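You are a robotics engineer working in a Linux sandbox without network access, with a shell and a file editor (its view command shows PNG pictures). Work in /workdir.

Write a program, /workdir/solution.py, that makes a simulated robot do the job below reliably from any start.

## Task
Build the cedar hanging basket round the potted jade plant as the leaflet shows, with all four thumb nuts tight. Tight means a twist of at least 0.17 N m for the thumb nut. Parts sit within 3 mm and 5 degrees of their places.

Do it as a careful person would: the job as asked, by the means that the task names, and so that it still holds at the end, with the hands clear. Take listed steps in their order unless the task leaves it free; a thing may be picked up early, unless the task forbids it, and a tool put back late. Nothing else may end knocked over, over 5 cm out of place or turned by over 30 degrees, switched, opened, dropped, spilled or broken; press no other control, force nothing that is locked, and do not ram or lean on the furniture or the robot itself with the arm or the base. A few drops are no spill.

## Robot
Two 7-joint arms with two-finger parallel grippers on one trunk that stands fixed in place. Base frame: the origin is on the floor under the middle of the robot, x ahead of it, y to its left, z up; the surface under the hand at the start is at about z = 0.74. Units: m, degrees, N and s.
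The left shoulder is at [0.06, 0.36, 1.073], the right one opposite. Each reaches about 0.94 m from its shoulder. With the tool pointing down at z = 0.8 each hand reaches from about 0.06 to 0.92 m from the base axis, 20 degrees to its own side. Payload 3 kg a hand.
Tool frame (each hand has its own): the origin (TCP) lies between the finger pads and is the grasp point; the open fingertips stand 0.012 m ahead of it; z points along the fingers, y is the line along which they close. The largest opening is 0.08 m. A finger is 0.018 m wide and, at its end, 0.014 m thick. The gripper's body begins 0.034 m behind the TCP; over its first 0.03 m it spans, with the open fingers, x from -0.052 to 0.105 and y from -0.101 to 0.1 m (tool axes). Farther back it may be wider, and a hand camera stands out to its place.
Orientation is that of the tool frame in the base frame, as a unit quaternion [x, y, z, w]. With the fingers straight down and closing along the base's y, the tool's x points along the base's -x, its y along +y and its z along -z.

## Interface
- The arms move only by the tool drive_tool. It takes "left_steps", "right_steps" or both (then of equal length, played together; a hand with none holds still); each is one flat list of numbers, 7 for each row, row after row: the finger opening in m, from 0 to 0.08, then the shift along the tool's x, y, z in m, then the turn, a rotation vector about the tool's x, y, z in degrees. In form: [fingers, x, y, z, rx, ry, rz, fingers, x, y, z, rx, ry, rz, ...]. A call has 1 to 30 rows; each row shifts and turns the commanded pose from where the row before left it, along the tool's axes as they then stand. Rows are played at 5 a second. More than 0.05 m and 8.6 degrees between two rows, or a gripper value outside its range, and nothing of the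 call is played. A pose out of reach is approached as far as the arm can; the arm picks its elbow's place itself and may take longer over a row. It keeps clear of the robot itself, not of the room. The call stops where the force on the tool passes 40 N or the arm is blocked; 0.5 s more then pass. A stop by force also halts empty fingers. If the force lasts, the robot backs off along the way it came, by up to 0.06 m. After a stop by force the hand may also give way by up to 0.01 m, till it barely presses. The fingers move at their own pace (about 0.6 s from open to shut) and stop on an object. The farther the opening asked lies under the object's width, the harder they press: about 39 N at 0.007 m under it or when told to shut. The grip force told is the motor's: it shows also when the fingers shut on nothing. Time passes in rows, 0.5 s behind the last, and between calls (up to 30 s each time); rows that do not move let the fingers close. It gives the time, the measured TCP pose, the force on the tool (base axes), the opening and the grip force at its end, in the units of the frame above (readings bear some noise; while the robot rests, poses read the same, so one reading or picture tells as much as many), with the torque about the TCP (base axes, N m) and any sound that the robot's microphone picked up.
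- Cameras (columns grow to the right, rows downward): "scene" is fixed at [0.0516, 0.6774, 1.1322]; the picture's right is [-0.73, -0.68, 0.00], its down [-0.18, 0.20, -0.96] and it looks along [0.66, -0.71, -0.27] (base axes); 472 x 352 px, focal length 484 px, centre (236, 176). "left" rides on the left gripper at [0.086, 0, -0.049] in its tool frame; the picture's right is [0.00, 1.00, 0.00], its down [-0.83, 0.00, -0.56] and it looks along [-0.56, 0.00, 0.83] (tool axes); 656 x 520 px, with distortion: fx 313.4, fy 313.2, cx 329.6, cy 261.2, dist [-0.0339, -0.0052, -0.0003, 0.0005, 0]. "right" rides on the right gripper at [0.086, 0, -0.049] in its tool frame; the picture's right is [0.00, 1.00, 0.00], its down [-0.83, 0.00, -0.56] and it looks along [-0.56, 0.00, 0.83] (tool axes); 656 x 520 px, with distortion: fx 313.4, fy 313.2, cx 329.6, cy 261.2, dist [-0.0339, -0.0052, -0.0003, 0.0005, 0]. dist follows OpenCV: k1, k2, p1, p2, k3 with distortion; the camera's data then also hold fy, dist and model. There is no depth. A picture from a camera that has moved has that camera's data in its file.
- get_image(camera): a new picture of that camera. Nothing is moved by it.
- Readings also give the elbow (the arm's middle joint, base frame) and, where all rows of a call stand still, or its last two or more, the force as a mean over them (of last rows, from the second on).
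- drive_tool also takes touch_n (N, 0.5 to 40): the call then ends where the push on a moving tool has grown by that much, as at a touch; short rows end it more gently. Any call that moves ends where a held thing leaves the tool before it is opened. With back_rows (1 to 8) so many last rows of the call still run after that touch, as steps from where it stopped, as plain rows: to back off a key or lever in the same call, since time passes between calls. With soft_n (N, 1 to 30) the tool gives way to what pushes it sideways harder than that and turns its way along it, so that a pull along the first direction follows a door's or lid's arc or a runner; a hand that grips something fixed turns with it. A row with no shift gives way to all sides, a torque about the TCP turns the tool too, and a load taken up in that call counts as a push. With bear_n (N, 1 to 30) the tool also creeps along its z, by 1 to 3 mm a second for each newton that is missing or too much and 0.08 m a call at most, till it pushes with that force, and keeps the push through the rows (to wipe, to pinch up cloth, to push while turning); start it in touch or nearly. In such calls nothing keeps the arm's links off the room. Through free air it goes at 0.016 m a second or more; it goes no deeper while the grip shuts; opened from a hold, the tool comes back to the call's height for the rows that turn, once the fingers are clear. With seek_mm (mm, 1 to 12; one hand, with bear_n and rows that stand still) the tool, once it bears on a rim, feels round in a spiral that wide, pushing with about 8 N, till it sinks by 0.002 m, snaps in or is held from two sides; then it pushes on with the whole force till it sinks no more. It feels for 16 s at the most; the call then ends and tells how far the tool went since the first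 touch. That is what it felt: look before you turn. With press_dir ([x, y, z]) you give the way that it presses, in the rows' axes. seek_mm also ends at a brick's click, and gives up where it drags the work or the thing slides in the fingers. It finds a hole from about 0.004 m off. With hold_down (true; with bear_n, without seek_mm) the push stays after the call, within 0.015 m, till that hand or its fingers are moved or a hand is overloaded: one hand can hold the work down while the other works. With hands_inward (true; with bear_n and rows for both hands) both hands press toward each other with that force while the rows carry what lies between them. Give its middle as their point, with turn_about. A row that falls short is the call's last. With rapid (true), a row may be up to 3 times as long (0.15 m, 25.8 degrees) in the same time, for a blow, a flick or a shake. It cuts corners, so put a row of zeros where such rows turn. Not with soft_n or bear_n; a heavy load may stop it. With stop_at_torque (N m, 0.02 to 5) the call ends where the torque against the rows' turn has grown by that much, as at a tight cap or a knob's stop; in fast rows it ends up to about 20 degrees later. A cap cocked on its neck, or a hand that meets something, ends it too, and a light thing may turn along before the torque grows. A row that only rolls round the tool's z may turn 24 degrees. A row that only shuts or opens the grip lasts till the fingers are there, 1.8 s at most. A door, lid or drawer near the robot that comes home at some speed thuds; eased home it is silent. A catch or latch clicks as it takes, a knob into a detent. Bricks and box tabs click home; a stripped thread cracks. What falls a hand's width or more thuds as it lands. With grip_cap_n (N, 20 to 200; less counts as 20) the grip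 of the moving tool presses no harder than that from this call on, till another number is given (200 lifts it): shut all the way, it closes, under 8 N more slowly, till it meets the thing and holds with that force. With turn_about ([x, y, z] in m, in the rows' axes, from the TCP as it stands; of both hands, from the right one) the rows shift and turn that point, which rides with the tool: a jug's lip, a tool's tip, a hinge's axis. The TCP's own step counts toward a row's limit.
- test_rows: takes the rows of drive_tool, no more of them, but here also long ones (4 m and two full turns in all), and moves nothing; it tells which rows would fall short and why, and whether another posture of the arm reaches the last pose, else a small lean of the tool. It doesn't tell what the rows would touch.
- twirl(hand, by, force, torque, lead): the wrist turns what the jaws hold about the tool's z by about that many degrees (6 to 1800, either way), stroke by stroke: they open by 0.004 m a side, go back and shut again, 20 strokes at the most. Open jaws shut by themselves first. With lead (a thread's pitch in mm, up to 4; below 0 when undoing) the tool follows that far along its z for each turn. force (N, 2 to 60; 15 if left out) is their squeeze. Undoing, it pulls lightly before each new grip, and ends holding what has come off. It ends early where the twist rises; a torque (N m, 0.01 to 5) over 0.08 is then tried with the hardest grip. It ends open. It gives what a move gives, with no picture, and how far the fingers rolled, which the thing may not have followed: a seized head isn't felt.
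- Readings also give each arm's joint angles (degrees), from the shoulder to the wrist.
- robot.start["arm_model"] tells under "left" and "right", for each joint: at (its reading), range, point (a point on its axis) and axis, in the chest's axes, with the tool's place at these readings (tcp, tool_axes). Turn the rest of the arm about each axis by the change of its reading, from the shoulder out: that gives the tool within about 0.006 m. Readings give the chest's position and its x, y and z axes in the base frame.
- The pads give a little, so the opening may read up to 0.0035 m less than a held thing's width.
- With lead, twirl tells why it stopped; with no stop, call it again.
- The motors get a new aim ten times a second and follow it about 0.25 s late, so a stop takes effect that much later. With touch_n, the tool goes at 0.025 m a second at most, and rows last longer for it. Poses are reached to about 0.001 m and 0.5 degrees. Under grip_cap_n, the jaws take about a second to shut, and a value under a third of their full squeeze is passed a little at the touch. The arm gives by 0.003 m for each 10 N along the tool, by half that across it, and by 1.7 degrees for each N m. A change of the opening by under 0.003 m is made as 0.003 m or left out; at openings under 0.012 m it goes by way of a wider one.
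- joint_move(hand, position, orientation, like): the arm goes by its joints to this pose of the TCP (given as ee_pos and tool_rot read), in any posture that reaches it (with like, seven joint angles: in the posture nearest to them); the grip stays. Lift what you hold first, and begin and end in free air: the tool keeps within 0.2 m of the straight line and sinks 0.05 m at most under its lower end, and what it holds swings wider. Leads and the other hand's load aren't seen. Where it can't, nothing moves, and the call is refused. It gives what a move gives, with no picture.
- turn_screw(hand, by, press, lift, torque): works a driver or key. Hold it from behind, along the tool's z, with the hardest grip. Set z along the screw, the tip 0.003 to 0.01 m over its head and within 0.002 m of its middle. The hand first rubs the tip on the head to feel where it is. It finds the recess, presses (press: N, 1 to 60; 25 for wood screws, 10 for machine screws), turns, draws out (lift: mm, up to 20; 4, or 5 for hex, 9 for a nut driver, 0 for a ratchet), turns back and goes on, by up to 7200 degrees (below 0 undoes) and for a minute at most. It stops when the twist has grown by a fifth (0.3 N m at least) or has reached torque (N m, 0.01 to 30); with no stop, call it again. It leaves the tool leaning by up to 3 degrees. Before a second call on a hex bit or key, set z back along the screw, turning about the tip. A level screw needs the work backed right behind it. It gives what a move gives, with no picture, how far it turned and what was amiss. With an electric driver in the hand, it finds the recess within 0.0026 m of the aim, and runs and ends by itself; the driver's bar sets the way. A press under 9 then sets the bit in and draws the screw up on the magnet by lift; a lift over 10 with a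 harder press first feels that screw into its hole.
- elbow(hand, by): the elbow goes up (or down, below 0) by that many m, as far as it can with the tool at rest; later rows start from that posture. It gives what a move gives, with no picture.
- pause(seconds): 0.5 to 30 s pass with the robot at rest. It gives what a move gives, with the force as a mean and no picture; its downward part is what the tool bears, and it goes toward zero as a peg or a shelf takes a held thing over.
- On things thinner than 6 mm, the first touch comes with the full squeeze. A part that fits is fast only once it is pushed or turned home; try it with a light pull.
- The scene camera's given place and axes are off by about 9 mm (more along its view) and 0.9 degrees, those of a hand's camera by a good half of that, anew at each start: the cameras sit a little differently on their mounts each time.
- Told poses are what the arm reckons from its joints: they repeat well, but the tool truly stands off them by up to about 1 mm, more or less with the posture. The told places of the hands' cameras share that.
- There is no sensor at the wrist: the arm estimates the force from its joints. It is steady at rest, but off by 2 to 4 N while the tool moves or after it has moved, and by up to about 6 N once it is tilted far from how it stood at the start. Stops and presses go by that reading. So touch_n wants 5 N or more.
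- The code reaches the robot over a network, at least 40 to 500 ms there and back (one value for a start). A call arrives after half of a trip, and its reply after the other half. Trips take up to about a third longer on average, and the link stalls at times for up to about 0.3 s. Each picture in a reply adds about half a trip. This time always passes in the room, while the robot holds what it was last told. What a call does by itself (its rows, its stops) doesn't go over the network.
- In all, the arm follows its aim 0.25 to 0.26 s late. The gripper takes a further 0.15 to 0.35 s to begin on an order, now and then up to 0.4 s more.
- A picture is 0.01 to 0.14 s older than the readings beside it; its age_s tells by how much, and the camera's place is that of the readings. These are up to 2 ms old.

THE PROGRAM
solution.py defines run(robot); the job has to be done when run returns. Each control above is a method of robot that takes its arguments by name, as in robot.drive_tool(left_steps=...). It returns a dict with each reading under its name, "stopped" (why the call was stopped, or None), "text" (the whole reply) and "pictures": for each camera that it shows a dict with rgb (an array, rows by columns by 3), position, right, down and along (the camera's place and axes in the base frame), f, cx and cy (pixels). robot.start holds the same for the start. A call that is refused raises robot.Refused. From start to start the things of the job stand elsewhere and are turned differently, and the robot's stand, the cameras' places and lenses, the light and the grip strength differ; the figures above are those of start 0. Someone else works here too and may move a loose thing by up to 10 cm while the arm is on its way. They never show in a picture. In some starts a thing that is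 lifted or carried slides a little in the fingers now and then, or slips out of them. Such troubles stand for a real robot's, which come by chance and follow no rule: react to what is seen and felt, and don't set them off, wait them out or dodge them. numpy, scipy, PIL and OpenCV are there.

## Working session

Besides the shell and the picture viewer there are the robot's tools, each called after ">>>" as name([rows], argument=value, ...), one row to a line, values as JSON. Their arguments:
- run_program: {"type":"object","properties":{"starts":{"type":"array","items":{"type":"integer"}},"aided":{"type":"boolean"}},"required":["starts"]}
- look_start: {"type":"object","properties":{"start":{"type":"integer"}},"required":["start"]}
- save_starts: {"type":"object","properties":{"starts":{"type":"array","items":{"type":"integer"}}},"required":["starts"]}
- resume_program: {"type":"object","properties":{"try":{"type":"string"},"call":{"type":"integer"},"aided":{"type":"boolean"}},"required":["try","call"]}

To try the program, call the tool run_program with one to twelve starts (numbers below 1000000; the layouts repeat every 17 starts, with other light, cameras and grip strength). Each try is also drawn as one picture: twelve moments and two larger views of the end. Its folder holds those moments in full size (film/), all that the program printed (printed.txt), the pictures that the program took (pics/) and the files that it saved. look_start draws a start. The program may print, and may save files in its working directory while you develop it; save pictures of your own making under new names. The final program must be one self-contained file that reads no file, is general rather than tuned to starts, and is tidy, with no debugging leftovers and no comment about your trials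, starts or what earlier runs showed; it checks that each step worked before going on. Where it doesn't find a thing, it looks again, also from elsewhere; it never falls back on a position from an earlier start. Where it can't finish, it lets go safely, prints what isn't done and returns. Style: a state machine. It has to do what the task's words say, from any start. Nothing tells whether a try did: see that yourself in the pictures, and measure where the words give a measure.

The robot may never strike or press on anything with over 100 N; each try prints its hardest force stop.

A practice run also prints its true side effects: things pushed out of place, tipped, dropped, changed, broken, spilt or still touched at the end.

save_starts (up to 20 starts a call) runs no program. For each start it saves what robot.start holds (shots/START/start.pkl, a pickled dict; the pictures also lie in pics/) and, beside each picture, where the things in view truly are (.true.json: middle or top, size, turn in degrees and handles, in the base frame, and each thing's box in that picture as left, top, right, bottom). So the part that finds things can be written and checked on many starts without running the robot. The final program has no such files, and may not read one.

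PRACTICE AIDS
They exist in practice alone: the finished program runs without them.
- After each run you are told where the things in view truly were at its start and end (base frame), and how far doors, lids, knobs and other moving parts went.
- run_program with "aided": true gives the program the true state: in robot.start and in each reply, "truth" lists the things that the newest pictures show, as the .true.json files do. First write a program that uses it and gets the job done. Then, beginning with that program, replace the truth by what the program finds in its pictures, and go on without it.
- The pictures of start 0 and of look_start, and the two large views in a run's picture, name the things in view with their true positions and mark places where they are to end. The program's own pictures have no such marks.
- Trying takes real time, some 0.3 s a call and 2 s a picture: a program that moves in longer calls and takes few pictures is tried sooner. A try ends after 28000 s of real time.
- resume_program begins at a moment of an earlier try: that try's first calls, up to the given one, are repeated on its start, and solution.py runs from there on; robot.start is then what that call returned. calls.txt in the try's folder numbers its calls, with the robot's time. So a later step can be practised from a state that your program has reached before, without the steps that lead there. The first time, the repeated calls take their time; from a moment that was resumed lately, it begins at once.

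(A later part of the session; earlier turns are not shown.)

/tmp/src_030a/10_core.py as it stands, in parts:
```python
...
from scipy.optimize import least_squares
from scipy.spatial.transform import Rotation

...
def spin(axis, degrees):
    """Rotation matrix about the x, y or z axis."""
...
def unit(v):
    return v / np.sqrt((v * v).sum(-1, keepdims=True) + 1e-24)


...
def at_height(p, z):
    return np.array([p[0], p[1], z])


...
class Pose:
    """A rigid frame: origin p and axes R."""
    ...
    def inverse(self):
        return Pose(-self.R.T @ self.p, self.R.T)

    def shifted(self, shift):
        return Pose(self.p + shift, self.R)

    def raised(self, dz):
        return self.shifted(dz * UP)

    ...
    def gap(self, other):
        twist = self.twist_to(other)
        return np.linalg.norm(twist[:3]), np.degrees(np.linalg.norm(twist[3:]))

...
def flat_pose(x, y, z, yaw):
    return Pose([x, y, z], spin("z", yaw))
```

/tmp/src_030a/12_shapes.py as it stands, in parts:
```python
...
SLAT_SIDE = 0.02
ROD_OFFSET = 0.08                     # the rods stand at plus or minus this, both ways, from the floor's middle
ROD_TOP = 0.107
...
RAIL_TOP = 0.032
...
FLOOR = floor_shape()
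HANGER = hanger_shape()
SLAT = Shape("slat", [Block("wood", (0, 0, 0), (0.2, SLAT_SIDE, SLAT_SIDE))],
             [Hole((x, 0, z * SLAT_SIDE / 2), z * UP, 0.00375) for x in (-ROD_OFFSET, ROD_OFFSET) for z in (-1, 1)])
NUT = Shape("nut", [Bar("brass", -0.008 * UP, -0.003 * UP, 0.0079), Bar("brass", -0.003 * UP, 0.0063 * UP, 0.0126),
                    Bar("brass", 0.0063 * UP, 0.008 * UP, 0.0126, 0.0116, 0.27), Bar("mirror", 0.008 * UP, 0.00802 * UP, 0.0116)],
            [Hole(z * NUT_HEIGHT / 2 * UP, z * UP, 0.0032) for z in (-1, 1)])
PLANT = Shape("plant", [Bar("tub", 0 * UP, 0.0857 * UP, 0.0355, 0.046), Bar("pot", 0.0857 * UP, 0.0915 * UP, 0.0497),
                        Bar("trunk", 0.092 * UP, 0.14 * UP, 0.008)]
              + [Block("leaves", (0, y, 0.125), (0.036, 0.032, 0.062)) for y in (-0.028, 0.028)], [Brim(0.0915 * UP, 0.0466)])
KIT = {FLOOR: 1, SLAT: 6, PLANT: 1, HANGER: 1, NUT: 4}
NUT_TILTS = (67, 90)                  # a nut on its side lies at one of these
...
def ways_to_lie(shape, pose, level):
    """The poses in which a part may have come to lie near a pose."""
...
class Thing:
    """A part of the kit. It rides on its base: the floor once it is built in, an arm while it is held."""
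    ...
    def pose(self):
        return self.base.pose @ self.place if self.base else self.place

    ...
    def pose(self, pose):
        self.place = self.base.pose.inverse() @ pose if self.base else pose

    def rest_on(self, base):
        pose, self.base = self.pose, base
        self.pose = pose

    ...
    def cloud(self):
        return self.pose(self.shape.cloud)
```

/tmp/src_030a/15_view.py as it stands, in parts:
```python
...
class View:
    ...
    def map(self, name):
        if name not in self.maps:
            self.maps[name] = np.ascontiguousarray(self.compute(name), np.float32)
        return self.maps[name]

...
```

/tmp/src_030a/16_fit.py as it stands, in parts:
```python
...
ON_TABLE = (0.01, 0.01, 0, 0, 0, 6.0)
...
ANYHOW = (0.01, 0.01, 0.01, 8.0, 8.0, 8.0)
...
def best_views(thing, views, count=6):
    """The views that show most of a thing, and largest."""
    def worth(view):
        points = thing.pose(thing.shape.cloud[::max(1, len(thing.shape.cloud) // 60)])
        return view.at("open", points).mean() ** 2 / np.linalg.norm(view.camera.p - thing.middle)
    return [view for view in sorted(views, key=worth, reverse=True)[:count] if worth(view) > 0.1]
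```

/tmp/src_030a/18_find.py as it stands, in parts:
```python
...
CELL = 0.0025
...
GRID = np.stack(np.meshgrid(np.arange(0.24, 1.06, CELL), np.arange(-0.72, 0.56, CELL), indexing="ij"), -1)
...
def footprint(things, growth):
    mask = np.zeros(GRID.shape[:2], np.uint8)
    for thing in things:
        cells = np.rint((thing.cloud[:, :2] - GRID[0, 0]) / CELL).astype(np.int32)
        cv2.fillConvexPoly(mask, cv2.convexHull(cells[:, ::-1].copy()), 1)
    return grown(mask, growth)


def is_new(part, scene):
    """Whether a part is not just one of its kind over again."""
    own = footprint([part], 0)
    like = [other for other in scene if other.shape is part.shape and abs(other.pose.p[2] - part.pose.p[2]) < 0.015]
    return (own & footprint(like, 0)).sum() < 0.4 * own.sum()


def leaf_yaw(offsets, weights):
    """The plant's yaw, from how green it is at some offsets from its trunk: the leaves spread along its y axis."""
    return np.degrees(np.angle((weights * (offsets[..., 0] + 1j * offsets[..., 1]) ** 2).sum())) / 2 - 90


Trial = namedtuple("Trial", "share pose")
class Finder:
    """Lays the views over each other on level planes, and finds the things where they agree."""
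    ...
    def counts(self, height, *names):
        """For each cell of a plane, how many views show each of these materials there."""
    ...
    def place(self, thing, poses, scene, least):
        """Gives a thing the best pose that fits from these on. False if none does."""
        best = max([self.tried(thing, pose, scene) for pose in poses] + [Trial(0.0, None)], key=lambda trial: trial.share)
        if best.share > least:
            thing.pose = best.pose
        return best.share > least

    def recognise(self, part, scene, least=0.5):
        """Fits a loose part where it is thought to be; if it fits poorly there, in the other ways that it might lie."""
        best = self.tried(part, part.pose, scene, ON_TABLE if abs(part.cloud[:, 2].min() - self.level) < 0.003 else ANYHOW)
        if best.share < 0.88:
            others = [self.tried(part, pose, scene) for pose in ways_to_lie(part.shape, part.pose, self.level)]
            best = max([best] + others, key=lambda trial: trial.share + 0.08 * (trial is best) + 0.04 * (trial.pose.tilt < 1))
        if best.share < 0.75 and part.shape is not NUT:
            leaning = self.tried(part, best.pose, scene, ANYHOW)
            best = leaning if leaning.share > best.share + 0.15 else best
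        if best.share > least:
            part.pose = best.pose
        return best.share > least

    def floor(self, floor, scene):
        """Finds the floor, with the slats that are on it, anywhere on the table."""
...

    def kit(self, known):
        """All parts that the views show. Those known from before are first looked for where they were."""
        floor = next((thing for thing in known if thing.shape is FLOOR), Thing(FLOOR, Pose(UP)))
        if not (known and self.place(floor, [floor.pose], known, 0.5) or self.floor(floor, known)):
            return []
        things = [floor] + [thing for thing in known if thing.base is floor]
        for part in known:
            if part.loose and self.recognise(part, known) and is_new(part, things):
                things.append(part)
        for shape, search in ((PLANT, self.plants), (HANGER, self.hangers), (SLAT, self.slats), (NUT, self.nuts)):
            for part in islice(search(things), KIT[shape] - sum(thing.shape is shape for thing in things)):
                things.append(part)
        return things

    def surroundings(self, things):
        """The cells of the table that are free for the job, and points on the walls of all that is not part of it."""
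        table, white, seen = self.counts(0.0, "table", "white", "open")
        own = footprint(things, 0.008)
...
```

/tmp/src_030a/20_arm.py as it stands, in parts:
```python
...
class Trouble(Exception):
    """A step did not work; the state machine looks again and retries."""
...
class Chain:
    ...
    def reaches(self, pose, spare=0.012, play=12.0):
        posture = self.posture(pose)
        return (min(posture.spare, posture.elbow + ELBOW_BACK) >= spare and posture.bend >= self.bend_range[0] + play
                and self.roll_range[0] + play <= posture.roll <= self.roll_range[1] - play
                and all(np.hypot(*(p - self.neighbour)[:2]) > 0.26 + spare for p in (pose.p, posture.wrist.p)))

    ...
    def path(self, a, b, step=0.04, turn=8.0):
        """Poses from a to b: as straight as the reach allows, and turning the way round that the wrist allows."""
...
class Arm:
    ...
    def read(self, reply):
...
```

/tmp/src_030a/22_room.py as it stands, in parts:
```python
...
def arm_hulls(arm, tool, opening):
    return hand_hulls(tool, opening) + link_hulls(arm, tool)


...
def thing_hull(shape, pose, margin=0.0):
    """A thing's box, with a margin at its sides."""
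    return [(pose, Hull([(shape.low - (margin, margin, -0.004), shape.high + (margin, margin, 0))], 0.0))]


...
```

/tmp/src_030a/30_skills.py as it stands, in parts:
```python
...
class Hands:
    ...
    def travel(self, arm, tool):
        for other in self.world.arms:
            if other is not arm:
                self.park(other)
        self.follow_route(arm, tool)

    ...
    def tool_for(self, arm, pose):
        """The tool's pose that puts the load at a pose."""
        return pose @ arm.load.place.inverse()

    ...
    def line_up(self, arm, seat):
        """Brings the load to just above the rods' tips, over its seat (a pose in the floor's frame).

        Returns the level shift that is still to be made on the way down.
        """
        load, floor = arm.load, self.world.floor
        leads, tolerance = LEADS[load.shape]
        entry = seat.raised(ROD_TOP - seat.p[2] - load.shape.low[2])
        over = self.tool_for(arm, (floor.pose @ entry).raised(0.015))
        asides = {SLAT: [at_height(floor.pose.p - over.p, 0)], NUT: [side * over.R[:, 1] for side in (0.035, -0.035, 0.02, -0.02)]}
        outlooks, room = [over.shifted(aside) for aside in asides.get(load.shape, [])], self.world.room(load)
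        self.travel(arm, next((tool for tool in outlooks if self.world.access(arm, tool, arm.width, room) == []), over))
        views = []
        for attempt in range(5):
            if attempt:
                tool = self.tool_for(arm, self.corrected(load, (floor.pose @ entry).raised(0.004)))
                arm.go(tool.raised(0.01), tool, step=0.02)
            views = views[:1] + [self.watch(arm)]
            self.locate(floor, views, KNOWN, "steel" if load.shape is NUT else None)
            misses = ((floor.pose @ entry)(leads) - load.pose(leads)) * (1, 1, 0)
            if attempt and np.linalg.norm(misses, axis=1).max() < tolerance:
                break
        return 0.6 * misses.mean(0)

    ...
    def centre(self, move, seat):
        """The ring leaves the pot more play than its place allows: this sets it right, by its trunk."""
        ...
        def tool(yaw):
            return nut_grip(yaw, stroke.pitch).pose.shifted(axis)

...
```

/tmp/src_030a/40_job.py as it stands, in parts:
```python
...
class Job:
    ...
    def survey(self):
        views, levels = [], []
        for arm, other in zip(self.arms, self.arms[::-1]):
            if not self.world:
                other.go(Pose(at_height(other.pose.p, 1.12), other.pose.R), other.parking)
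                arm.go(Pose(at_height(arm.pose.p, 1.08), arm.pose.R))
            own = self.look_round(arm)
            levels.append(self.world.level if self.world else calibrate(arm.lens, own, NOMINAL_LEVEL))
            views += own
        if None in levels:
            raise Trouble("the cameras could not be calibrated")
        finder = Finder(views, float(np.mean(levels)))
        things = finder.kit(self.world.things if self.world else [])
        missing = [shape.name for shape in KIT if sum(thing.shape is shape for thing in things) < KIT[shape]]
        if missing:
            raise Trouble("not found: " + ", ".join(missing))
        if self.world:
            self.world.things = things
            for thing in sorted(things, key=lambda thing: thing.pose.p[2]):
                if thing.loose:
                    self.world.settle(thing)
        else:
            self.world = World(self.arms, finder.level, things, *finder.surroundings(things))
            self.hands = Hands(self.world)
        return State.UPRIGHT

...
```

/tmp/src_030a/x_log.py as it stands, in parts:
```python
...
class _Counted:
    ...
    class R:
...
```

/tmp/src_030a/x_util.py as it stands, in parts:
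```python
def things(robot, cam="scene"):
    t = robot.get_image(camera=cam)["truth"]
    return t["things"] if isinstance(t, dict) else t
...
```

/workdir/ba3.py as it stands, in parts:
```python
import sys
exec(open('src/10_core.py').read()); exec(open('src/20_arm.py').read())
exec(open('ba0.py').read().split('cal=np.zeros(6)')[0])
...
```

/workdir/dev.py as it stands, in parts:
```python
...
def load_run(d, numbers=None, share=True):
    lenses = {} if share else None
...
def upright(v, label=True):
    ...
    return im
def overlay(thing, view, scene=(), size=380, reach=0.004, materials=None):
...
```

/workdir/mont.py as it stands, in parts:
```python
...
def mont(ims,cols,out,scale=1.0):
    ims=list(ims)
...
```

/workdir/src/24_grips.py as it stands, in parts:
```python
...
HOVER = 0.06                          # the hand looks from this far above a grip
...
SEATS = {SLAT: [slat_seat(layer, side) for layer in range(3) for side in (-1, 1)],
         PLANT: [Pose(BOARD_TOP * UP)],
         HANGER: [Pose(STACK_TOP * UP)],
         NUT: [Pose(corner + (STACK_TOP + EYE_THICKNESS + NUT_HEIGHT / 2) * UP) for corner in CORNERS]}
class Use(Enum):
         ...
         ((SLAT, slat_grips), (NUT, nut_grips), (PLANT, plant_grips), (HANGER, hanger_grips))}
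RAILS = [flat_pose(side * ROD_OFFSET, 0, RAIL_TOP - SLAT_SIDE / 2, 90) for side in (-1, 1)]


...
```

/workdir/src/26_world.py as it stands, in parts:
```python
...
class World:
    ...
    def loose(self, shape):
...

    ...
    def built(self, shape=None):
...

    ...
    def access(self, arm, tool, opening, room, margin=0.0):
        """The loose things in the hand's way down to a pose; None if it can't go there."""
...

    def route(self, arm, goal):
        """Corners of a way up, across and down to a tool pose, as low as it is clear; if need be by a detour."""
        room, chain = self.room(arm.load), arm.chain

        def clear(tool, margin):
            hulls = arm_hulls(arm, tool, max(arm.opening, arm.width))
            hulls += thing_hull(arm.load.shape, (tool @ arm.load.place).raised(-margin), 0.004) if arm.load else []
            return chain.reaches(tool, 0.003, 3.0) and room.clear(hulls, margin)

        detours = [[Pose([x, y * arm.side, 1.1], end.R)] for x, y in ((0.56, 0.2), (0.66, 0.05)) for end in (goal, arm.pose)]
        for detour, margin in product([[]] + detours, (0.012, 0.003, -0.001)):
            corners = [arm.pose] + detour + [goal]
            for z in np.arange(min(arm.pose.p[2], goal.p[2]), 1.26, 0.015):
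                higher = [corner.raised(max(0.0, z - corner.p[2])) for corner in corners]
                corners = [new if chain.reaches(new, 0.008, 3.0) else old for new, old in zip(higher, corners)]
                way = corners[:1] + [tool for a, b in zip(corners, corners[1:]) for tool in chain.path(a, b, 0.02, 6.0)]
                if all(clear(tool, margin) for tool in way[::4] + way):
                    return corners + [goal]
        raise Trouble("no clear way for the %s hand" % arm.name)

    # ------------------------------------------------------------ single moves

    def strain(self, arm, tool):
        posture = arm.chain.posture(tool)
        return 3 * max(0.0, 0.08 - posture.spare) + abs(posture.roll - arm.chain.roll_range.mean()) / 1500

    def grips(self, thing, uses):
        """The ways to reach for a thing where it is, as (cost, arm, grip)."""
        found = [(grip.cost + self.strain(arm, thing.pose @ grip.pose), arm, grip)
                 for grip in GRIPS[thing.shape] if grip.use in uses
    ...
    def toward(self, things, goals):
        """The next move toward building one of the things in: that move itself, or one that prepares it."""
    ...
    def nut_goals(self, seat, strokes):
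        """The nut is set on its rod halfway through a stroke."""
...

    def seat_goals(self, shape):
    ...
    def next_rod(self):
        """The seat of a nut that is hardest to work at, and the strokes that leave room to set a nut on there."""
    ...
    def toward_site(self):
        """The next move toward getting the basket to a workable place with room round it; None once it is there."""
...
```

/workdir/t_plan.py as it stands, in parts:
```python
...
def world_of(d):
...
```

```bash
cd /workdir; python3 - <<'E'
import sys,re; sys.path.insert(0,'/tmp'); from ed import sub
s=open('src/26_world.py').read()
a=s.index('    def route(self, arm, goal):'); b=s.index('    # ------------------------------------------------------------ single moves')
new='''    # ------------------------------------------------------------ routes

    @staticmethod
    def lowest(arm, corners, room, margin):
        """The corners of a way, raised to the least height at which it is clear; None if there is no such height."""
        def clear(tool):
            hulls = arm_hulls(arm, tool, max(arm.opening, arm.width))
            hulls += thing_hull(arm.load.shape, (tool @ arm.load.place).raised(-margin), 0.004) if arm.load else []
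            return arm.chain.reaches(tool, 0.003, 3.0) and room.clear(hulls, margin)

        for z in np.arange(min(corner.p[2] for corner in corners), 1.26, 0.015):
            higher = [corner.raised(max(0.0, z - corner.p[2])) for corner in corners]
            corners = [new if arm.chain.reaches(new, 0.008, 3.0) else old for new, old in zip(higher, corners)]
            way = corners[:1] + [tool for a, b in zip(corners, corners[1:]) for tool in arm.chain.path(a, b, 0.02, 6.0)]
            if all(map(clear, way[::4] + way)):
                return corners
        return None

    def route(self, arm, goal):
        """Corners of a way up, across and down to a tool pose, as low as it is clear; if need be by a detour."""
        room = self.room(arm.load)
        corners = arm.load and self.low_route(arm, goal, room)
        detours = [[Pose([x, y * arm.side, 1.1], end.R)] for x, y in ((0.56, 0.2), (0.66, 0.05)) for end in (goal, arm.pose)]
        for detour, margin in product([[]] + detours, (0.012, 0.003, -0.001)):
            corners = corners or self.lowest(arm, [arm.pose] + detour + [goal], room, margin)
        if not corners:
            raise Trouble("no clear way for the %s hand" % arm.name)
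        return corners + [goal]

    def low_route(self, arm, goal, room):
        """Corners of a way that keeps a load near the table, round the basket rather than over it; or None."""
        load = arm.load

        def height(tool):
            return (load.shape.cloud @ (tool.R @ load.place.R)[2]).min() + tool(load.place.p)[2] - self.level

        def toil(a, b):
            return 0.002 + np.hypot(*(b.p - a.p)[:2]) * (0.025 + (height(a) + height(b)) / 2) + 0.03 * abs(b.p[2] - a.p[2])

        low = goal.raised(0.02 - height(goal))
        stops = [low.shifted(at_height(self.floor.pose(0.21 * np.array([x, y, 0])) - goal(load.place.p), 0))
                 for x, y in product((-1, 0, 1), repeat=2) if x or y]
        stops = [arm.pose] + [stop for stop in stops + [low] if arm.chain.reaches(stop)] + [goal]
        costs, legs = np.array([[toil(a, b) for b in stops] for a in stops]), {}
        while len(legs) < 30:
            way, before = [len(stops) - 1], dijkstra(costs, indices=0, return_predecessors=True)[1]
            while way[0] > 0:
                way.insert(0, before[way[0]])
            if way[0] < 0:
                break
            untried = next((leg for leg in zip(way, way[1:]) if leg not in legs), None)
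            if untried is None:
                return [corner for leg in zip(way, way[1:]) for corner in legs[leg]]
            a, b = (stops[i] for i in untried)
            leg = legs[untried] = self.lowest(arm, [a, b], room, 0.012)
            costs[untried] = toil(*leg) + 0.03 * (leg[0].gap(a)[0] + leg[1].gap(b)[0]) if leg else np.inf
        return None

'''
open('src/26_world.py','w').write(s[:a]+new+s[b:])
sub('src/10_core.py','from scipy.spatial.transform','from scipy.sparse.csgraph import dijkstra\nfrom scipy.spatial.transform')
sub('src/30_skills.py','''        over = self.tool_for(arm, (floor.pose @ entry).raised(0.015))
        asides = {SLAT: [at_height(floor.pose.p - over.p, 0)], NUT: [side * over.R[:, 1] for side in (0.035, -0.035, 0.02, -0.02)]}
        outlooks, room = [over.shifted(aside) for aside in asides.get(load.shape, [])], self.world.room(load)
        self.travel(arm, next((tool for tool in outlooks if self.world.access(arm, tool, arm.width, room) == []), over))
''','''        self.travel(arm, self.world.outlook(arm, self.tool_for(arm, (floor.pose @ entry).raised(0.015))))
''')
sub('src/26_world.py','''    # ------------------------------------------------------------ single moves
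''','''    def outlook(self, arm, over):
        """A tool pose beside the one that holds the load over its seat, for a second view of the rods."""
        outward, asides = at_height((over @ arm.load.place).p - self.floor.pose.p, 0), []
        if arm.load.shape is SLAT:
            asides = [outward, -outward]
        if arm.load.shape is NUT:
            side = over.R[:, 1] * np.copysign(1, over.R[:, 1] @ (arm.pose.p - over.p))
            asides = [way * length * side + out * unit(outward) for length, out in ((0.05, 0.04), (0.035, 0), (0.02, 0)) for way in (1, -1)]
        room = self.room(arm.load)
        return next((tool for tool in map(over.shifted, asides) if self.access(arm, tool, arm.width, room) == []
                     and room.clear(thing_hull(arm.load.shape, tool @ arm.load.place))), over)

    # ------------------------------------------------------------ single moves
''')
E
cat > t_low.py <<'E'
from t_plan import *
import t_plan
ROUTES=[]
def simulate(W,ims):
    tot=0
    for n in range(45):
        shape=next((s for s in (SLAT,PLANT,HANGER,NUT) if W.loose(s)),None)
        if shape is None: break
        final=False
        m=None if W.built() else W.toward_site()
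        if m:
            if m.thing is W.floor: W.goal=None
        elif shape is NUT: m,final=W.toward(W.loose(NUT),W.nut_goals(*W.next_rod()))
        else: m,final=W.toward(W.loose(shape),W.seat_goals(shape))
        for a in W.arms:
            if a is not m.arm: a.pose=a.parking
        a=m.arm; a.opening=0; a.width=m.grip.width or 0.02
        if m.grip.use in (Use.BUILD,Use.CARRY):
            a.pose=m.thing.pose@m.grip.pose; m.thing.rest_on(a); a.load=m.thing; a.pose=a.pose.raised(0.02)
            t=time.process_time()
            if final:
                seat=W.floor.pose.inverse()@m.goal; entry=seat.raised(ROD_TOP-seat.p[2]-m.thing.shape.low[2])
                goal=W.outlook(a,(W.floor.pose@entry).raised(0.015)@m.grip.pose)
            else: goal=(m.goal@m.grip.pose).raised(0.02)
            low=W.low_route(a,goal,W.room(a.load)); dt=time.process_time()-t
            c=[a.pose]+W.route(a,goal); c=[x for x,y in zip(c,c[1:]) if x.gap(y)[0]>1e-3 or x.gap(y)[1]>1]+[goal]
            rows=[x for p,q in zip(c,c[1:]) for x in a.chain.path(p,q)+[q]]
            F=W.floor.pose.inverse()
            L=[F@x@a.load.place for x in rows]; h=np.array([l(a.load.shape.cloud)[:,2].min() for l in L])
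            over=sum(np.abs(l(a.load.shape.cloud)[:,:2]).max(1).min()<0.1 for l in L)
            print("   %s %s%-6s cpu %.1f %s rows %2d high %2d over %2d | "%(a.name[0],"*" if final else " ",m.thing.shape.name,dt,"low" if low else "OLD",len(rows),(h>0.07).sum(),over)," ".join("(%.2f %.2f %.2f)"%(*((x@a.load.place).p-W.floor.pose.p)[:2],(F@x@a.load.place)(a.load.shape.cloud)[:,2].min()) for x in c))
        a.load=None; m.thing.base=None; m.thing.pose=m.goal; a.pose=(m.goal@m.grip.pose).raised(HOVER)
        if final: m.thing.rest_on(W.floor)
for d in sorted(glob.glob("runs/014*"))[int(sys.argv[1]):int(sys.argv[2])]:
    print(d); simulate(world_of(d),[])
E
python3 -u t_low.py 0 3
```

```text
runs/014_start35
   r  slat   cpu 0.0 low rows  6 high  0 over  0 |  (-0.26 0.12 0.02) (-0.33 0.28 0.02)
   r  nut    cpu 0.0 low rows  5 high  0 over  0 |  (-0.18 -0.08 0.02) (-0.30 -0.14 0.02)
   l  nut    cpu 0.1 low rows 10 high  0 over  0 |  (-0.18 0.04 0.02) (-0.21 -0.02 0.02) (-0.24 0.22 0.02)
   l  nut    cpu 0.1 low rows 10 high  0 over  0 |  (-0.16 0.09 0.02) (-0.16 0.09 0.05) (-0.15 0.28 0.05) (-0.15 0.28 0.02)
   r *slat   cpu 0.1 low rows 18 high  3 over  0 |  (-0.12 0.24 0.02) (-0.23 0.19 0.02) (-0.21 -0.02 0.02) (-0.16 -0.01 0.02) (-0.16 -0.01 0.12)
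   l *slat   cpu 0.5 low rows 18 high  6 over  7 |  (0.14 0.22 0.02) (0.14 0.22 0.07) (-0.02 0.21 0.07) (-0.02 0.21 0.05) (0.00 0.00 0.12)
   l *slat   cpu 0.1 low rows 12 high  7 over  0 |  (-0.05 0.33 0.02) (-0.01 0.16 0.12)
   l *slat   cpu 0.7 low rows 24 high  9 over  7 |  (0.20 0.26 0.02) (0.20 0.26 0.05) (0.21 0.02 0.05) (0.21 0.02 0.08) (0.00 0.00 0.12)
   l *slat   cpu 0.5 low rows 19 high 15 over  8 |  (0.25 0.23 0.02) (0.19 0.23 0.02) (0.19 0.23 0.14) (0.00 0.00 0.14) (0.00 0.00 0.12)
   l *slat   cpu 0.8 low rows 24 high  6 over  0 |  (0.29 0.29 0.02) (0.29 0.29 0.05) (-0.23 0.19 0.05) (-0.16 -0.01 0.12)
   r *plant  cpu 0.5 low rows 20 high  9 over  6 |  (0.06 -0.32 0.02) (0.02 -0.21 0.02) (0.02 -0.21 0.10) (0.00 0.00 0.12)
   r *hanger cpu 1.4 low rows 27 high 15 over 10 |  (0.34 -0.34 0.02) (0.21 0.02 0.02) (0.21 0.02 0.20) (0.00 -0.00 0.20) (0.00 -0.00 0.12)
   r *nut    cpu 0.1 low rows  8 high  4 over  0 |  (-0.09 -0.18 0.02) (-0.09 -0.18 0.03) (0.08 -0.14 0.12)
   l *nut    cpu 0.0 low rows  4 high  3 over  0 |  (0.05 0.17 0.02) (0.05 0.14 0.12)
   l *nut    cpu 0.0 low rows  5 high  4 over  0 |  (-0.03 0.18 0.02) (-0.09 0.14 0.12)
   r *nut    cpu 3.1 low rows 28 high 16 over  2 |  (0.06 0.24 0.02) (0.06 0.24 0.07) (-0.23 0.19 0.07) (-0.23 0.19 0.14) (-0.06 -0.15 0.14) (-0.06 -0.15 0.12)
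runs/014_start36
   r  nut    cpu 0.1 low rows 15 high  0 over  0 |  (-0.15 0.07 0.02) (-0.21 -0.00 0.02) (-0.21 -0.00 0.04) (-0.21 0.22 0.04) (-0.21 0.22 0.02)
   l  slat   cpu 0.0 low rows  9 high  0 over  0 |  (-0.35 0.14 0.02) (-0.33 0.22 0.02)
   l *slat   cpu 0.2 low rows 19 high  3 over  0 |  (-0.09 0.23 0.02) (-0.23 0.19 0.02) (-0.21 -0.02 0.02) (-0.16 -0.01 0.02) (-0.16 -0.01 0.12)
   l *slat   cpu 0.5 low rows 15 high  6 over  7 |  (0.17 0.24 0.02) (0.17 0.24 0.05) (-0.02 0.21 0.05) (0.00 0.00 0.12)
   l *slat   cpu 0.1 low rows 15 high  9 over  0 |  (0.11 0.28 0.02) (0.11 0.28 0.03) (-0.01 0.16 0.12)
   l *slat   cpu 0.8 low rows 23 high  9 over  7 |  (0.22 0.28 0.02) (0.22 0.28 0.05) (0.21 0.02 0.05) (0.21 0.02 0.08) (0.00 0.00 0.12)
   l *slat   cpu 0.6 low rows 20 high 15 over  8 |  (0.27 0.26 0.02) (0.19 0.23 0.02) (0.19 0.23 0.14) (0.00 0.00 0.14) (0.00 0.00 0.12)
   l *slat   cpu 0.9 low rows 24 high  6 over  0 |  (0.29 0.28 0.02) (0.29 0.28 0.05) (-0.23 0.19 0.05) (-0.16 -0.01 0.12)
   r *plant  cpu 0.5 low rows 16 high  9 over  6 |  (0.10 -0.32 0.02) (0.02 -0.21 0.02) (0.02 -0.21 0.10) (0.00 0.00 0.12)
   r  hanger cpu 0.0 low rows  4 high  0 over  0 |  (0.38 -0.31 0.02) (0.30 -0.31 0.02)
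   r *hanger cpu 1.8 low rows 28 high 15 over 10 |  (0.30 -0.31 0.02) (0.30 -0.31 0.05) (0.02 -0.21 0.05) (0.02 -0.21 0.20) (0.00 0.00 0.20) (0.00 0.00 0.12)
   r *nut    cpu 0.1 low rows  6 high  4 over  0 |  (0.23 -0.20 0.02) (0.15 -0.06 0.12)
   l *nut    cpu 0.0 low rows  6 high  3 over  0 |  (0.11 0.14 0.02) (0.11 0.14 0.04) (0.15 0.11 0.12)
   l *nut    cpu 0.1 low rows  6 high  4 over  0 |  (0.03 0.23 0.02) (-0.09 0.14 0.12)
   r *nut    cpu 0.3 low rows 17 high  4 over  0 |  (0.26 -0.14 0.02) (0.23 -0.19 0.02) (0.02 -0.21 0.02) (0.02 -0.21 0.05) (-0.06 -0.15 0.12)
runs/014_start37
   l  nut    cpu 0.1 low rows 14 high  0 over  0 |  (-0.19 -0.08 0.02) (-0.19 -0.08 0.04) (-0.32 0.22 0.04) (-0.32 0.22 0.02)
   l  nut    cpu 0.3 low rows 14 high 10 over  0 |  (-0.18 0.04 0.02) (-0.18 0.04 0.08) (-0.20 0.31 0.08) (-0.20 0.31 0.02)
   l *slat   cpu 0.1 low rows  9 high  6 over  0 |  (0.18 0.20 0.02) (0.18 0.20 0.05) (0.16 -0.00 0.12)
   r *slat   cpu 0.4 low rows 28 high  3 over  0 |  (-0.03 0.21 0.02) (-0.03 0.21 0.05) (-0.21 0.21 0.05) (-0.21 0.21 0.02) (-0.21 0.00 0.02) (-0.16 -0.00 0.02) (-0.16 -0.00 0.12)
   l *slat   cpu 0.1 low rows 12 high  7 over  0 |  (0.12 0.26 0.02) (0.00 0.16 0.12)
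   l *slat   cpu 0.8 low rows 24 high  9 over  7 |  (0.24 0.21 0.02) (0.24 0.21 0.05) (0.21 -0.00 0.05) (0.21 -0.00 0.08) (0.00 0.00 0.12)
   l *slat   cpu 0.1 low rows  7 high  5 over  0 |  (0.25 0.19 0.02) (0.16 -0.00 0.12)
   l *slat   cpu 1.0 low rows 22 high 18 over  7 |  (0.27 0.21 0.02) (0.21 0.21 0.02) (0.21 0.21 0.14) (-0.16 0.00 0.14) (-0.16 0.00 0.12)
   r *plant  cpu 0.4 low rows 21 high  9 over  6 |  (-0.02 -0.26 0.02) (0.00 -0.21 0.02) (0.00 -0.21 0.10) (0.00 0.00 0.12)
   r *hanger cpu 1.5 low rows 30 high 15 over 10 |  (0.27 -0.40 0.02) (0.27 -0.40 0.05) (0.00 -0.21 0.05) (0.00 -0.21 0.20) (0.00 0.00 0.20) (0.00 0.00 0.12)
   r *nut    cpu 0.1 low rows 11 high  7 over  0 |  (0.28 -0.19 0.02) (0.15 -0.07 0.12)
   l *nut    cpu 0.1 low rows  6 high  4 over  0 |  (0.00 0.26 0.02) (0.07 0.14 0.12)
   l *nut    cpu 0.0 low rows  4 high  3 over  0 |  (-0.12 0.17 0.02) (-0.07 0.14 0.12)
   r *nut    cpu 0.2 low rows 17 high  4 over  0 |  (0.32 -0.27 0.02) (0.00 -0.21 0.02) (0.00 -0.21 0.05) (-0.07 -0.14 0.12)
```

```bash
cd /workdir; python3 - <<'E'
import sys,re; sys.path.insert(0,'/tmp'); from ed import sub
sub('src/26_world.py','asides = [outward, -outward]','asides = [outward, 0.7 * outward, -outward]')
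E
cat > t_perch.py <<'E'
from dev import *
d="runs/029_start10"; V=load_run(d,range(42,60))
W=V[0].world; fl=next(t for t in W if t.shape is FLOOR)
print([(t["name"],t["centre"],t["yaw"],t["tilt"]) for t in V[5].truth if "slat" in t["name"]]); print(fl.pose.p, fl.pose.yaw)
F=Finder(V,fl.pose.p[2])
ims=[upright(V[i]) for i in (0,3,4,13)]
ims=[cv2.resize(i,(480,380)) for i in ims]
c=np.rint((fl.pose.p[:2]-GRID[0,0])/CELL).astype(int)
for z in (0.012,0.032,0.052,0.072):
    red,wood,seen=F.counts(z,"warm","wood","open")
    m=(red/(seen+0.1))[c[0]-76:c[0]+76,c[1]-96:c[1]+96][::-1,::-1]
    ims.append(cv2.resize(cv2.cvtColor(np.clip(m*2.5,0,255).astype(np.uint8),cv2.COLOR_GRAY2BGR),(480,380)))
mont(ims,4,"v/m.png")
E
python3 t_perch.py
```

```text
[('cedar slat', [0.546, 0.203, 0.75], 91.0, 0), ('cedar slat', [0.511, 0.02, 0.782], 180.0, 0), ('cedar slat', [0.502, -0.06, 0.782], 179.0, 0), ('cedar slat', [0.732, 0.15, 0.75], -93.0, 0), ('cedar slat', [0.78, 0.122, 0.75], -90.0, 0), ('cedar slat', [0.826, 0.148, 0.75], -86.0, 0)]
[ 0.5094 -0.0588  0.7386] -0.04808122836244049
```

View /workdir/v/m.png

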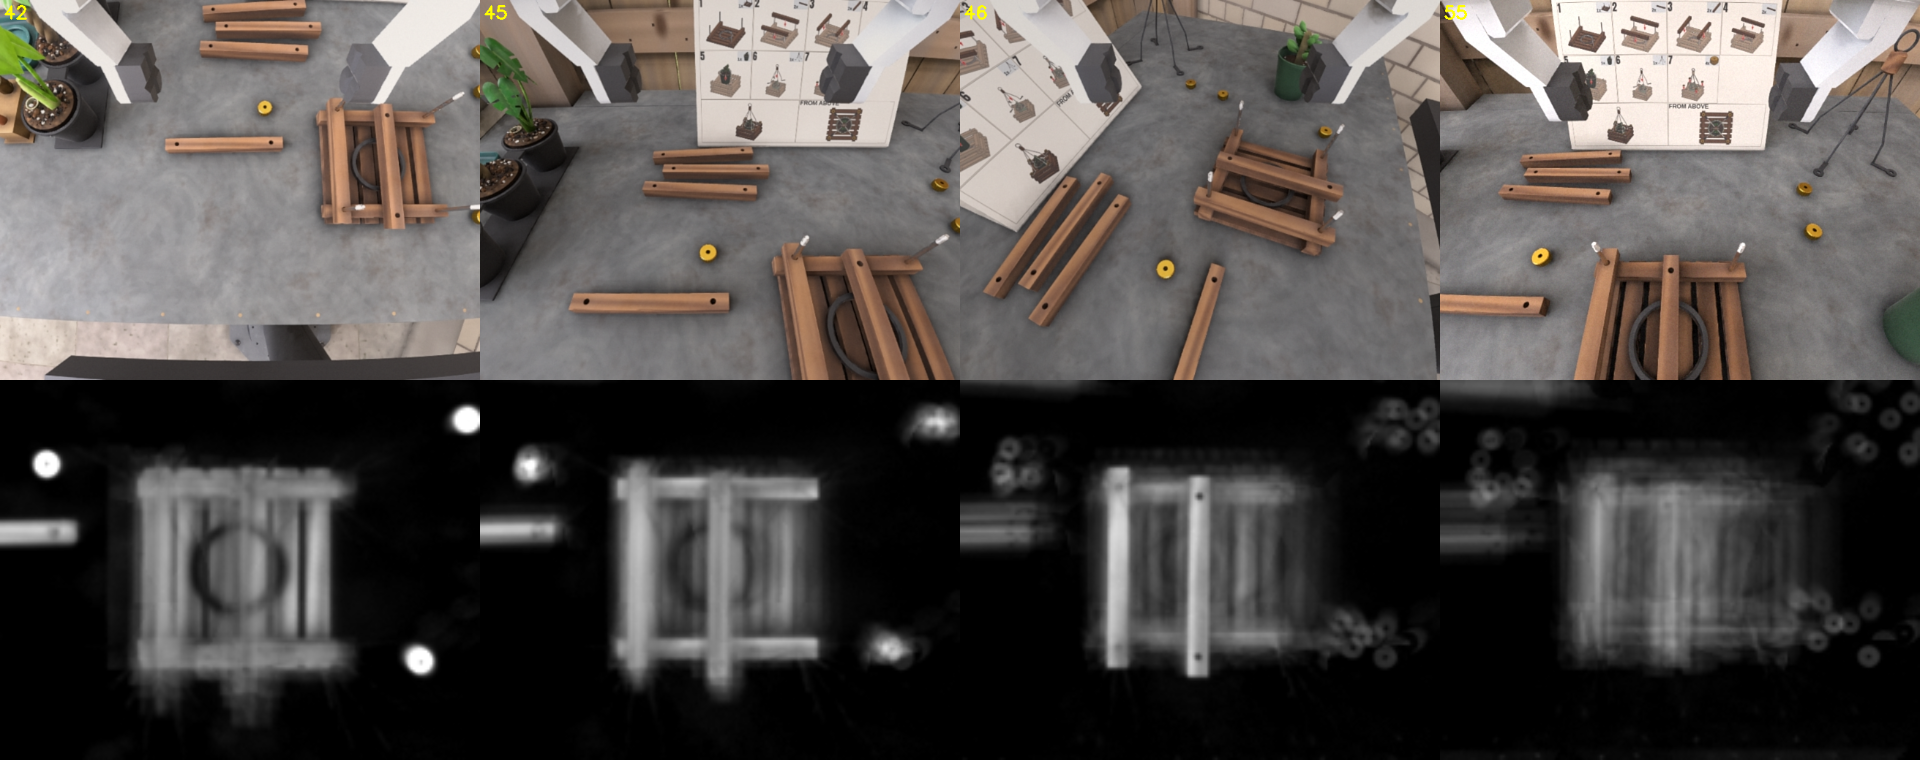

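```bash
cd /workdir; python3 - <<'E'
import sys,re; sys.path.insert(0,'/tmp'); from ed import sub
f='src/18_find.py'
sub(f,'''def is_new(part, scene):
    """Whether a part is not just one of its kind over again."""
    own = footprint([part], 0)
    like = [other for other in scene if other.shape is part.shape and abs(other.pose.p[2] - part.pose.p[2]) < 0.015]
    return (own & footprint(like, 0)).sum() < 0.4 * own.sum()
''','''def is_new(part, scene):
    """Whether a part is not just one of its kind, or a rail, over again."""
    own = footprint([part], 0)
    scene = scene + [Thing(SLAT, thing.pose @ rail) for thing in scene if thing.shape is FLOOR for rail in RAILS]
    like = [other for other in scene if other.shape is part.shape and abs(other.pose.p[2] - part.pose.p[2]) < 0.015]
    return all((own & footprint([other], 0)).sum() < 0.4 * own.sum() for other in like)


def is_free(shape, pose, scene):
    """Whether a pose keeps a part off the place that the basket takes up."""
    return all(np.abs((thing.pose.inverse() @ pose)(shape.cloud)[:, :2]).max(1).min() > 0.085 for thing in scene if thing.shape is FLOOR)
''')
sub(f,'''            others = [self.tried(part, pose, scene) for pose in ways_to_lie(part.shape, part.pose, self.level)]
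''','''            ways = ways_to_lie(part.shape, part.pose, self.level)
            others = [self.tried(part, pose, scene) for pose in ways if is_free(part.shape, pose, scene)]
''')
sub(f,'''    def kit(self, known):''','''    def ridges(self, centre, scene, count=8):
        """Poses near a point at which the top of a slat, level or sloping, would best explain wood above all that is known."""
        step, reach, half = 2 * CELL, 40, 20
        corner = np.rint((centre[:2] - GRID[0, 0]) / step).astype(int) - reach - half
        origin = np.r_[GRID[0, 0] + corner * step, self.level + 0.02 - half * step]
        volume = np.zeros((2 * (reach + half),) * 2 + (2 * half + 24,), np.float32)
        for k in range(half, volume.shape[2] - 8):
            warm, seen = self.counts(origin[2] + k * step - self.level, "warm", "open")
            plane = np.pad(cv2.blur(warm / (seen + 0.5), (3, 3))[::2, ::2], len(volume))
            volume[..., k] = plane[corner[0] + len(volume):, corner[1] + len(volume):][:len(volume), :len(volume)]
        known = np.zeros(volume.shape, bool)
        cells = np.rint((np.vstack([thing.cloud for thing in scene]) - origin) / step).astype(int)
        known[tuple(cells[np.all((cells >= 0) & (cells < volume.shape), 1)].T)] = True
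        layers = [np.where(ndimage.binary_dilation(known), 0, volume), -0.4 * volume]
        found = []
        for yaw, slope in product(range(0, 180, 4), range(-48, 49, 6)):
            axes = spin("z", yaw) @ spin("y", slope)
            cells = [(layers[side != 0], half + np.rint(axes @ (along, side, 0) / step).astype(int))
                     for along in np.linspace(-0.092, 0.092, 11) for side in (-0.017, 0, 0.017)]
            score = sum(layer[i:i + 2 * reach, j:j + 2 * reach, k:k + 24] for layer, (i, j, k) in cells)
            top = origin + step * (half + np.array(np.unravel_index(score.argmax(), score.shape)))
            found.append(Trial(score.max(), Pose(top - SLAT_SIDE / 2 * axes[:, 2], axes)))
        poses = []
        for _, pose in sorted(found, key=lambda trial: -trial.share):
            if len(poses) < count and all(np.any(np.array(pose.gap(other)) > (0.012, 10)) for other in poses):
                poses.append(pose)
        return poses

    def on_basket(self, lost, scene):
        """Looks for a part that is not on the table: a slat where it was last, the others round their seats."""
        part, floor = Thing(lost.shape, lost.pose), scene[0].pose
        if part.shape is SLAT:
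            poses = [pose @ Pose(np.zeros(3), spin("x", roll)) for pose in self.ridges(lost.pose.p, scene) for roll in (0, 90, 30, 120, -30, 60)]
        else:
            shifts = product((0, -0.012, 0.012), (0, -0.012, 0.012), (0.003, 0.012))
            poses = [floor @ seat.shifted(shift) for shift in shifts for seat in SEATS[part.shape]]
        trials = sorted((self.tried(part, pose, scene, ANYHOW) for pose in poses), key=lambda trial: -trial.share)
        for share, part.pose in sorted((self.tried(part, pose, scene, ANYHOW) for _, pose in trials[:6]), key=lambda trial: -trial.share):
            if share > 0.55 and is_new(part, scene) and part.cloud[:, 2].min() > self.level - 0.004:
                return [part]
        return []

    def kit(self, known):''')
sub(f,'''        for part in known:
            if part.loose and self.recognise(part, known) and is_new(part, things):
                things.append(part)
        for shape, search in ((PLANT, self.plants), (HANGER, self.hangers), (SLAT, self.slats), (NUT, self.nuts)):
            for part in islice(search(things), KIT[shape] - sum(thing.shape is shape for thing in things)):
                things.append(part)
        return things
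''','''        for part in known:
            if part.loose and self.recognise(part, known) and is_new(part, things):
                things.append(part)
        for shape, search in ((PLANT, self.plants), (HANGER, self.hangers), (SLAT, self.slats), (NUT, self.nuts)):
            for part in islice(search(things), lacking(shape, things)):
                things.append(part)
        for part in known:
            if part not in things and lacking(part.shape, things):
                things += self.on_basket(part, things)
        return things
''')
sub(f,'''def leaf_yaw(''','''def lacking(shape, things):
    return KIT[shape] - sum(thing.shape is shape for thing in things)


def leaf_yaw(''')
sub('src/40_job.py','''if sum(thing.shape is shape for thing in things) < KIT[shape]]''','''if lacking(shape, things)]''')
sub('src/24_grips.py','''RAILS = [flat_pose(side * ROD_OFFSET, 0, RAIL_TOP - SLAT_SIDE / 2, 90) for side in (-1, 1)]
''','')
sub('src/12_shapes.py','''KIT = {FLOOR: 1''','''RAILS = [flat_pose(side * ROD_OFFSET, 0, RAIL_TOP - SLAT_SIDE / 2, 90) for side in (-1, 1)]
KIT = {FLOOR: 1''')
E
cat > t_perch.py <<'E'
from dev import *
import time
NAMES = {"floor": "basket floor", "slat": "cedar slat", "plant": "potted jade plant", "hanger": "basket hanger", "nut": "thumb nut"}
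d="runs/"+sys.argv[1]; a=int(sys.argv[2]); V=load_run(d,range(a,a+18))
for v in V: v.held=[]
W=V[0].world; fl=next(t for t in W if t.shape is FLOOR)
T={}
for v in V:
    for t in v.truth or []: T[(t["name"],tuple(t["centre"]))]=t
F=Finder(V,fl.pose.p[2])
_t=F.tried
def tried(thing,pose,scene,give=ON_TABLE):
    r=_t(thing,pose,scene,give)
    if give is ANYHOW and "-v" in sys.argv: print("   ",thing.shape.name,pose.p,"%.0f %.0f"%(pose.yaw,pose.tilt),"->",r.pose.p,"%.0f %.0f  %.2f"%(r.pose.yaw,r.pose.tilt,r.share))
    return r
F.tried=tried
t0=time.time(); things=F.kit(W); print("time %.1f"%(time.time()-t0), {s.name:lacking(s,things) for s in KIT if lacking(s,things)})
for x in things:
    c=[t for t in T.values() if t["name"]==NAMES[x.shape.name]]
    t=min(c,key=lambda t:np.linalg.norm(x.middle-t["centre"])) if c else None
    if x not in W or x.loose and x.cloud[:,2].min()>F.level+0.004: print(x.shape.name,x.pose.p,"%.0f %.0f"%(x.pose.yaw,x.pose.tilt),t and (np.round(1000*(x.middle-t["centre"])),t["yaw"],t["tilt"]))
new=[x for x in things if x not in W]
if new: mont([overlay(new[-1],v,things) for v in best_views(new[-1],V,4)],4,"v/m.png")
E
python3 t_perch.py 029_start10 42 -v | tail -32
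```

```text
    slat [ 0.4821 -0.0599  0.7738] 4 12 -> [ 0.4785 -0.0595  0.7771] 3 13  0.16
    slat [ 0.4821 -0.0599  0.7738] 4 90 -> [ 0.4859 -0.0615  0.7753] 1 91  0.29
    slat [ 0.4821 -0.0599  0.7738] 4 32 -> [ 0.4808 -0.0591  0.7766] 3 34  0.17
    slat [ 0.4821 -0.0599  0.7738] 4 119 -> [ 0.4802 -0.0617  0.7727] 1 97  0.24
    slat [ 0.4821 -0.0599  0.7738] 4 32 -> [ 0.486  -0.0597  0.7802] 3 32  0.19
    slat [ 0.4821 -0.0599  0.7738] 4 61 -> [ 0.4785 -0.0611  0.7776] 2 64  0.24
    slat [0.5501 0.1179 0.7688] 92 12 -> [0.5465 0.1128 0.7555] 91 4  0.38
    slat [0.5501 0.1179 0.7688] 92 90 -> [0.5468 0.1146 0.7503] 91 89  0.53
    slat [0.5501 0.1179 0.7688] 92 32 -> [0.5472 0.1153 0.7596] 91 8  0.29
    slat [0.5501 0.1179 0.7688] 92 119 -> [0.5464 0.1164 0.7567] 91 90  0.44
    slat [0.5501 0.1179 0.7688] 92 32 -> [0.5466 0.1129 0.7555] 90 5  0.36
    slat [0.5501 0.1179 0.7688] 92 61 -> [0.5468 0.1129 0.7547] 91 88  0.49
    slat [ 0.501  -0.0601  0.7786] 176 6 -> [ 0.5022 -0.0599  0.7811] 179 1  0.97
    slat [ 0.501  -0.0601  0.7786] 176 90 -> [ 0.5018 -0.0602  0.7837] 179 89  0.57
    slat [ 0.501  -0.0601  0.7786] 176 31 -> [ 0.5024 -0.0592  0.7815] 175 33  0.46
    slat [ 0.501  -0.0601  0.7786] 176 120 -> [ 0.5016 -0.0596  0.7821] 178 111  0.28
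    slat [ 0.501  -0.0601  0.7786] 176 31 -> [ 0.5019 -0.0629  0.7805] 175 21  0.52
    slat [ 0.501  -0.0601  0.7786] 176 60 -> [ 0.5024 -0.062   0.7804] 175 51  0.42
    slat [ 0.4351 -0.154   0.7636] 84 6 -> [ 0.4315 -0.1527  0.762 ] 83 14  0.19
    slat [ 0.4351 -0.154   0.7636] 84 90 -> [ 0.4298 -0.1502  0.7607] 83 87  0.28
    slat [ 0.4351 -0.154   0.7636] 84 31 -> [ 0.4355 -0.1521  0.7676] 84 26  0.16
    slat [ 0.4351 -0.154   0.7636] 84 120 -> [ 0.4342 -0.1536  0.7655] 83 110  0.13
    slat [ 0.4351 -0.154   0.7636] 84 31 -> [ 0.4323 -0.1512  0.7636] 83 18  0.23
    slat [ 0.4351 -0.154   0.7636] 84 60 -> [ 0.4311 -0.1527  0.7617] 83 76  0.26
    slat [ 0.5022 -0.0599  0.7811] -1 1 -> [ 0.5022 -0.0599  0.7811] -1 1  0.97
    slat [ 0.5022 -0.0599  0.7811] 179 1 -> [ 0.5022 -0.0599  0.7811] 179 1  0.98
    slat [ 0.5022 -0.0599  0.7811] 179 1 -> [ 0.5022 -0.0599  0.7811] 179 1  0.98
    slat [ 0.5023 -0.0597  0.7811] -1 2 -> [ 0.5022 -0.0599  0.7811] -1 1  0.97
    slat [0.5111 0.0206 0.781 ] 180 0 -> [0.5112 0.0206 0.7811] 180 1  0.96
    slat [0.5112 0.0197 0.7811] 180 6 -> [0.5112 0.0206 0.7811] 180 0  0.96
time 19.0 {}
slat [ 0.5022 -0.0599  0.7811] 179 1 (array([ 0.,  0., -1.]), 179.0, 0)
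```

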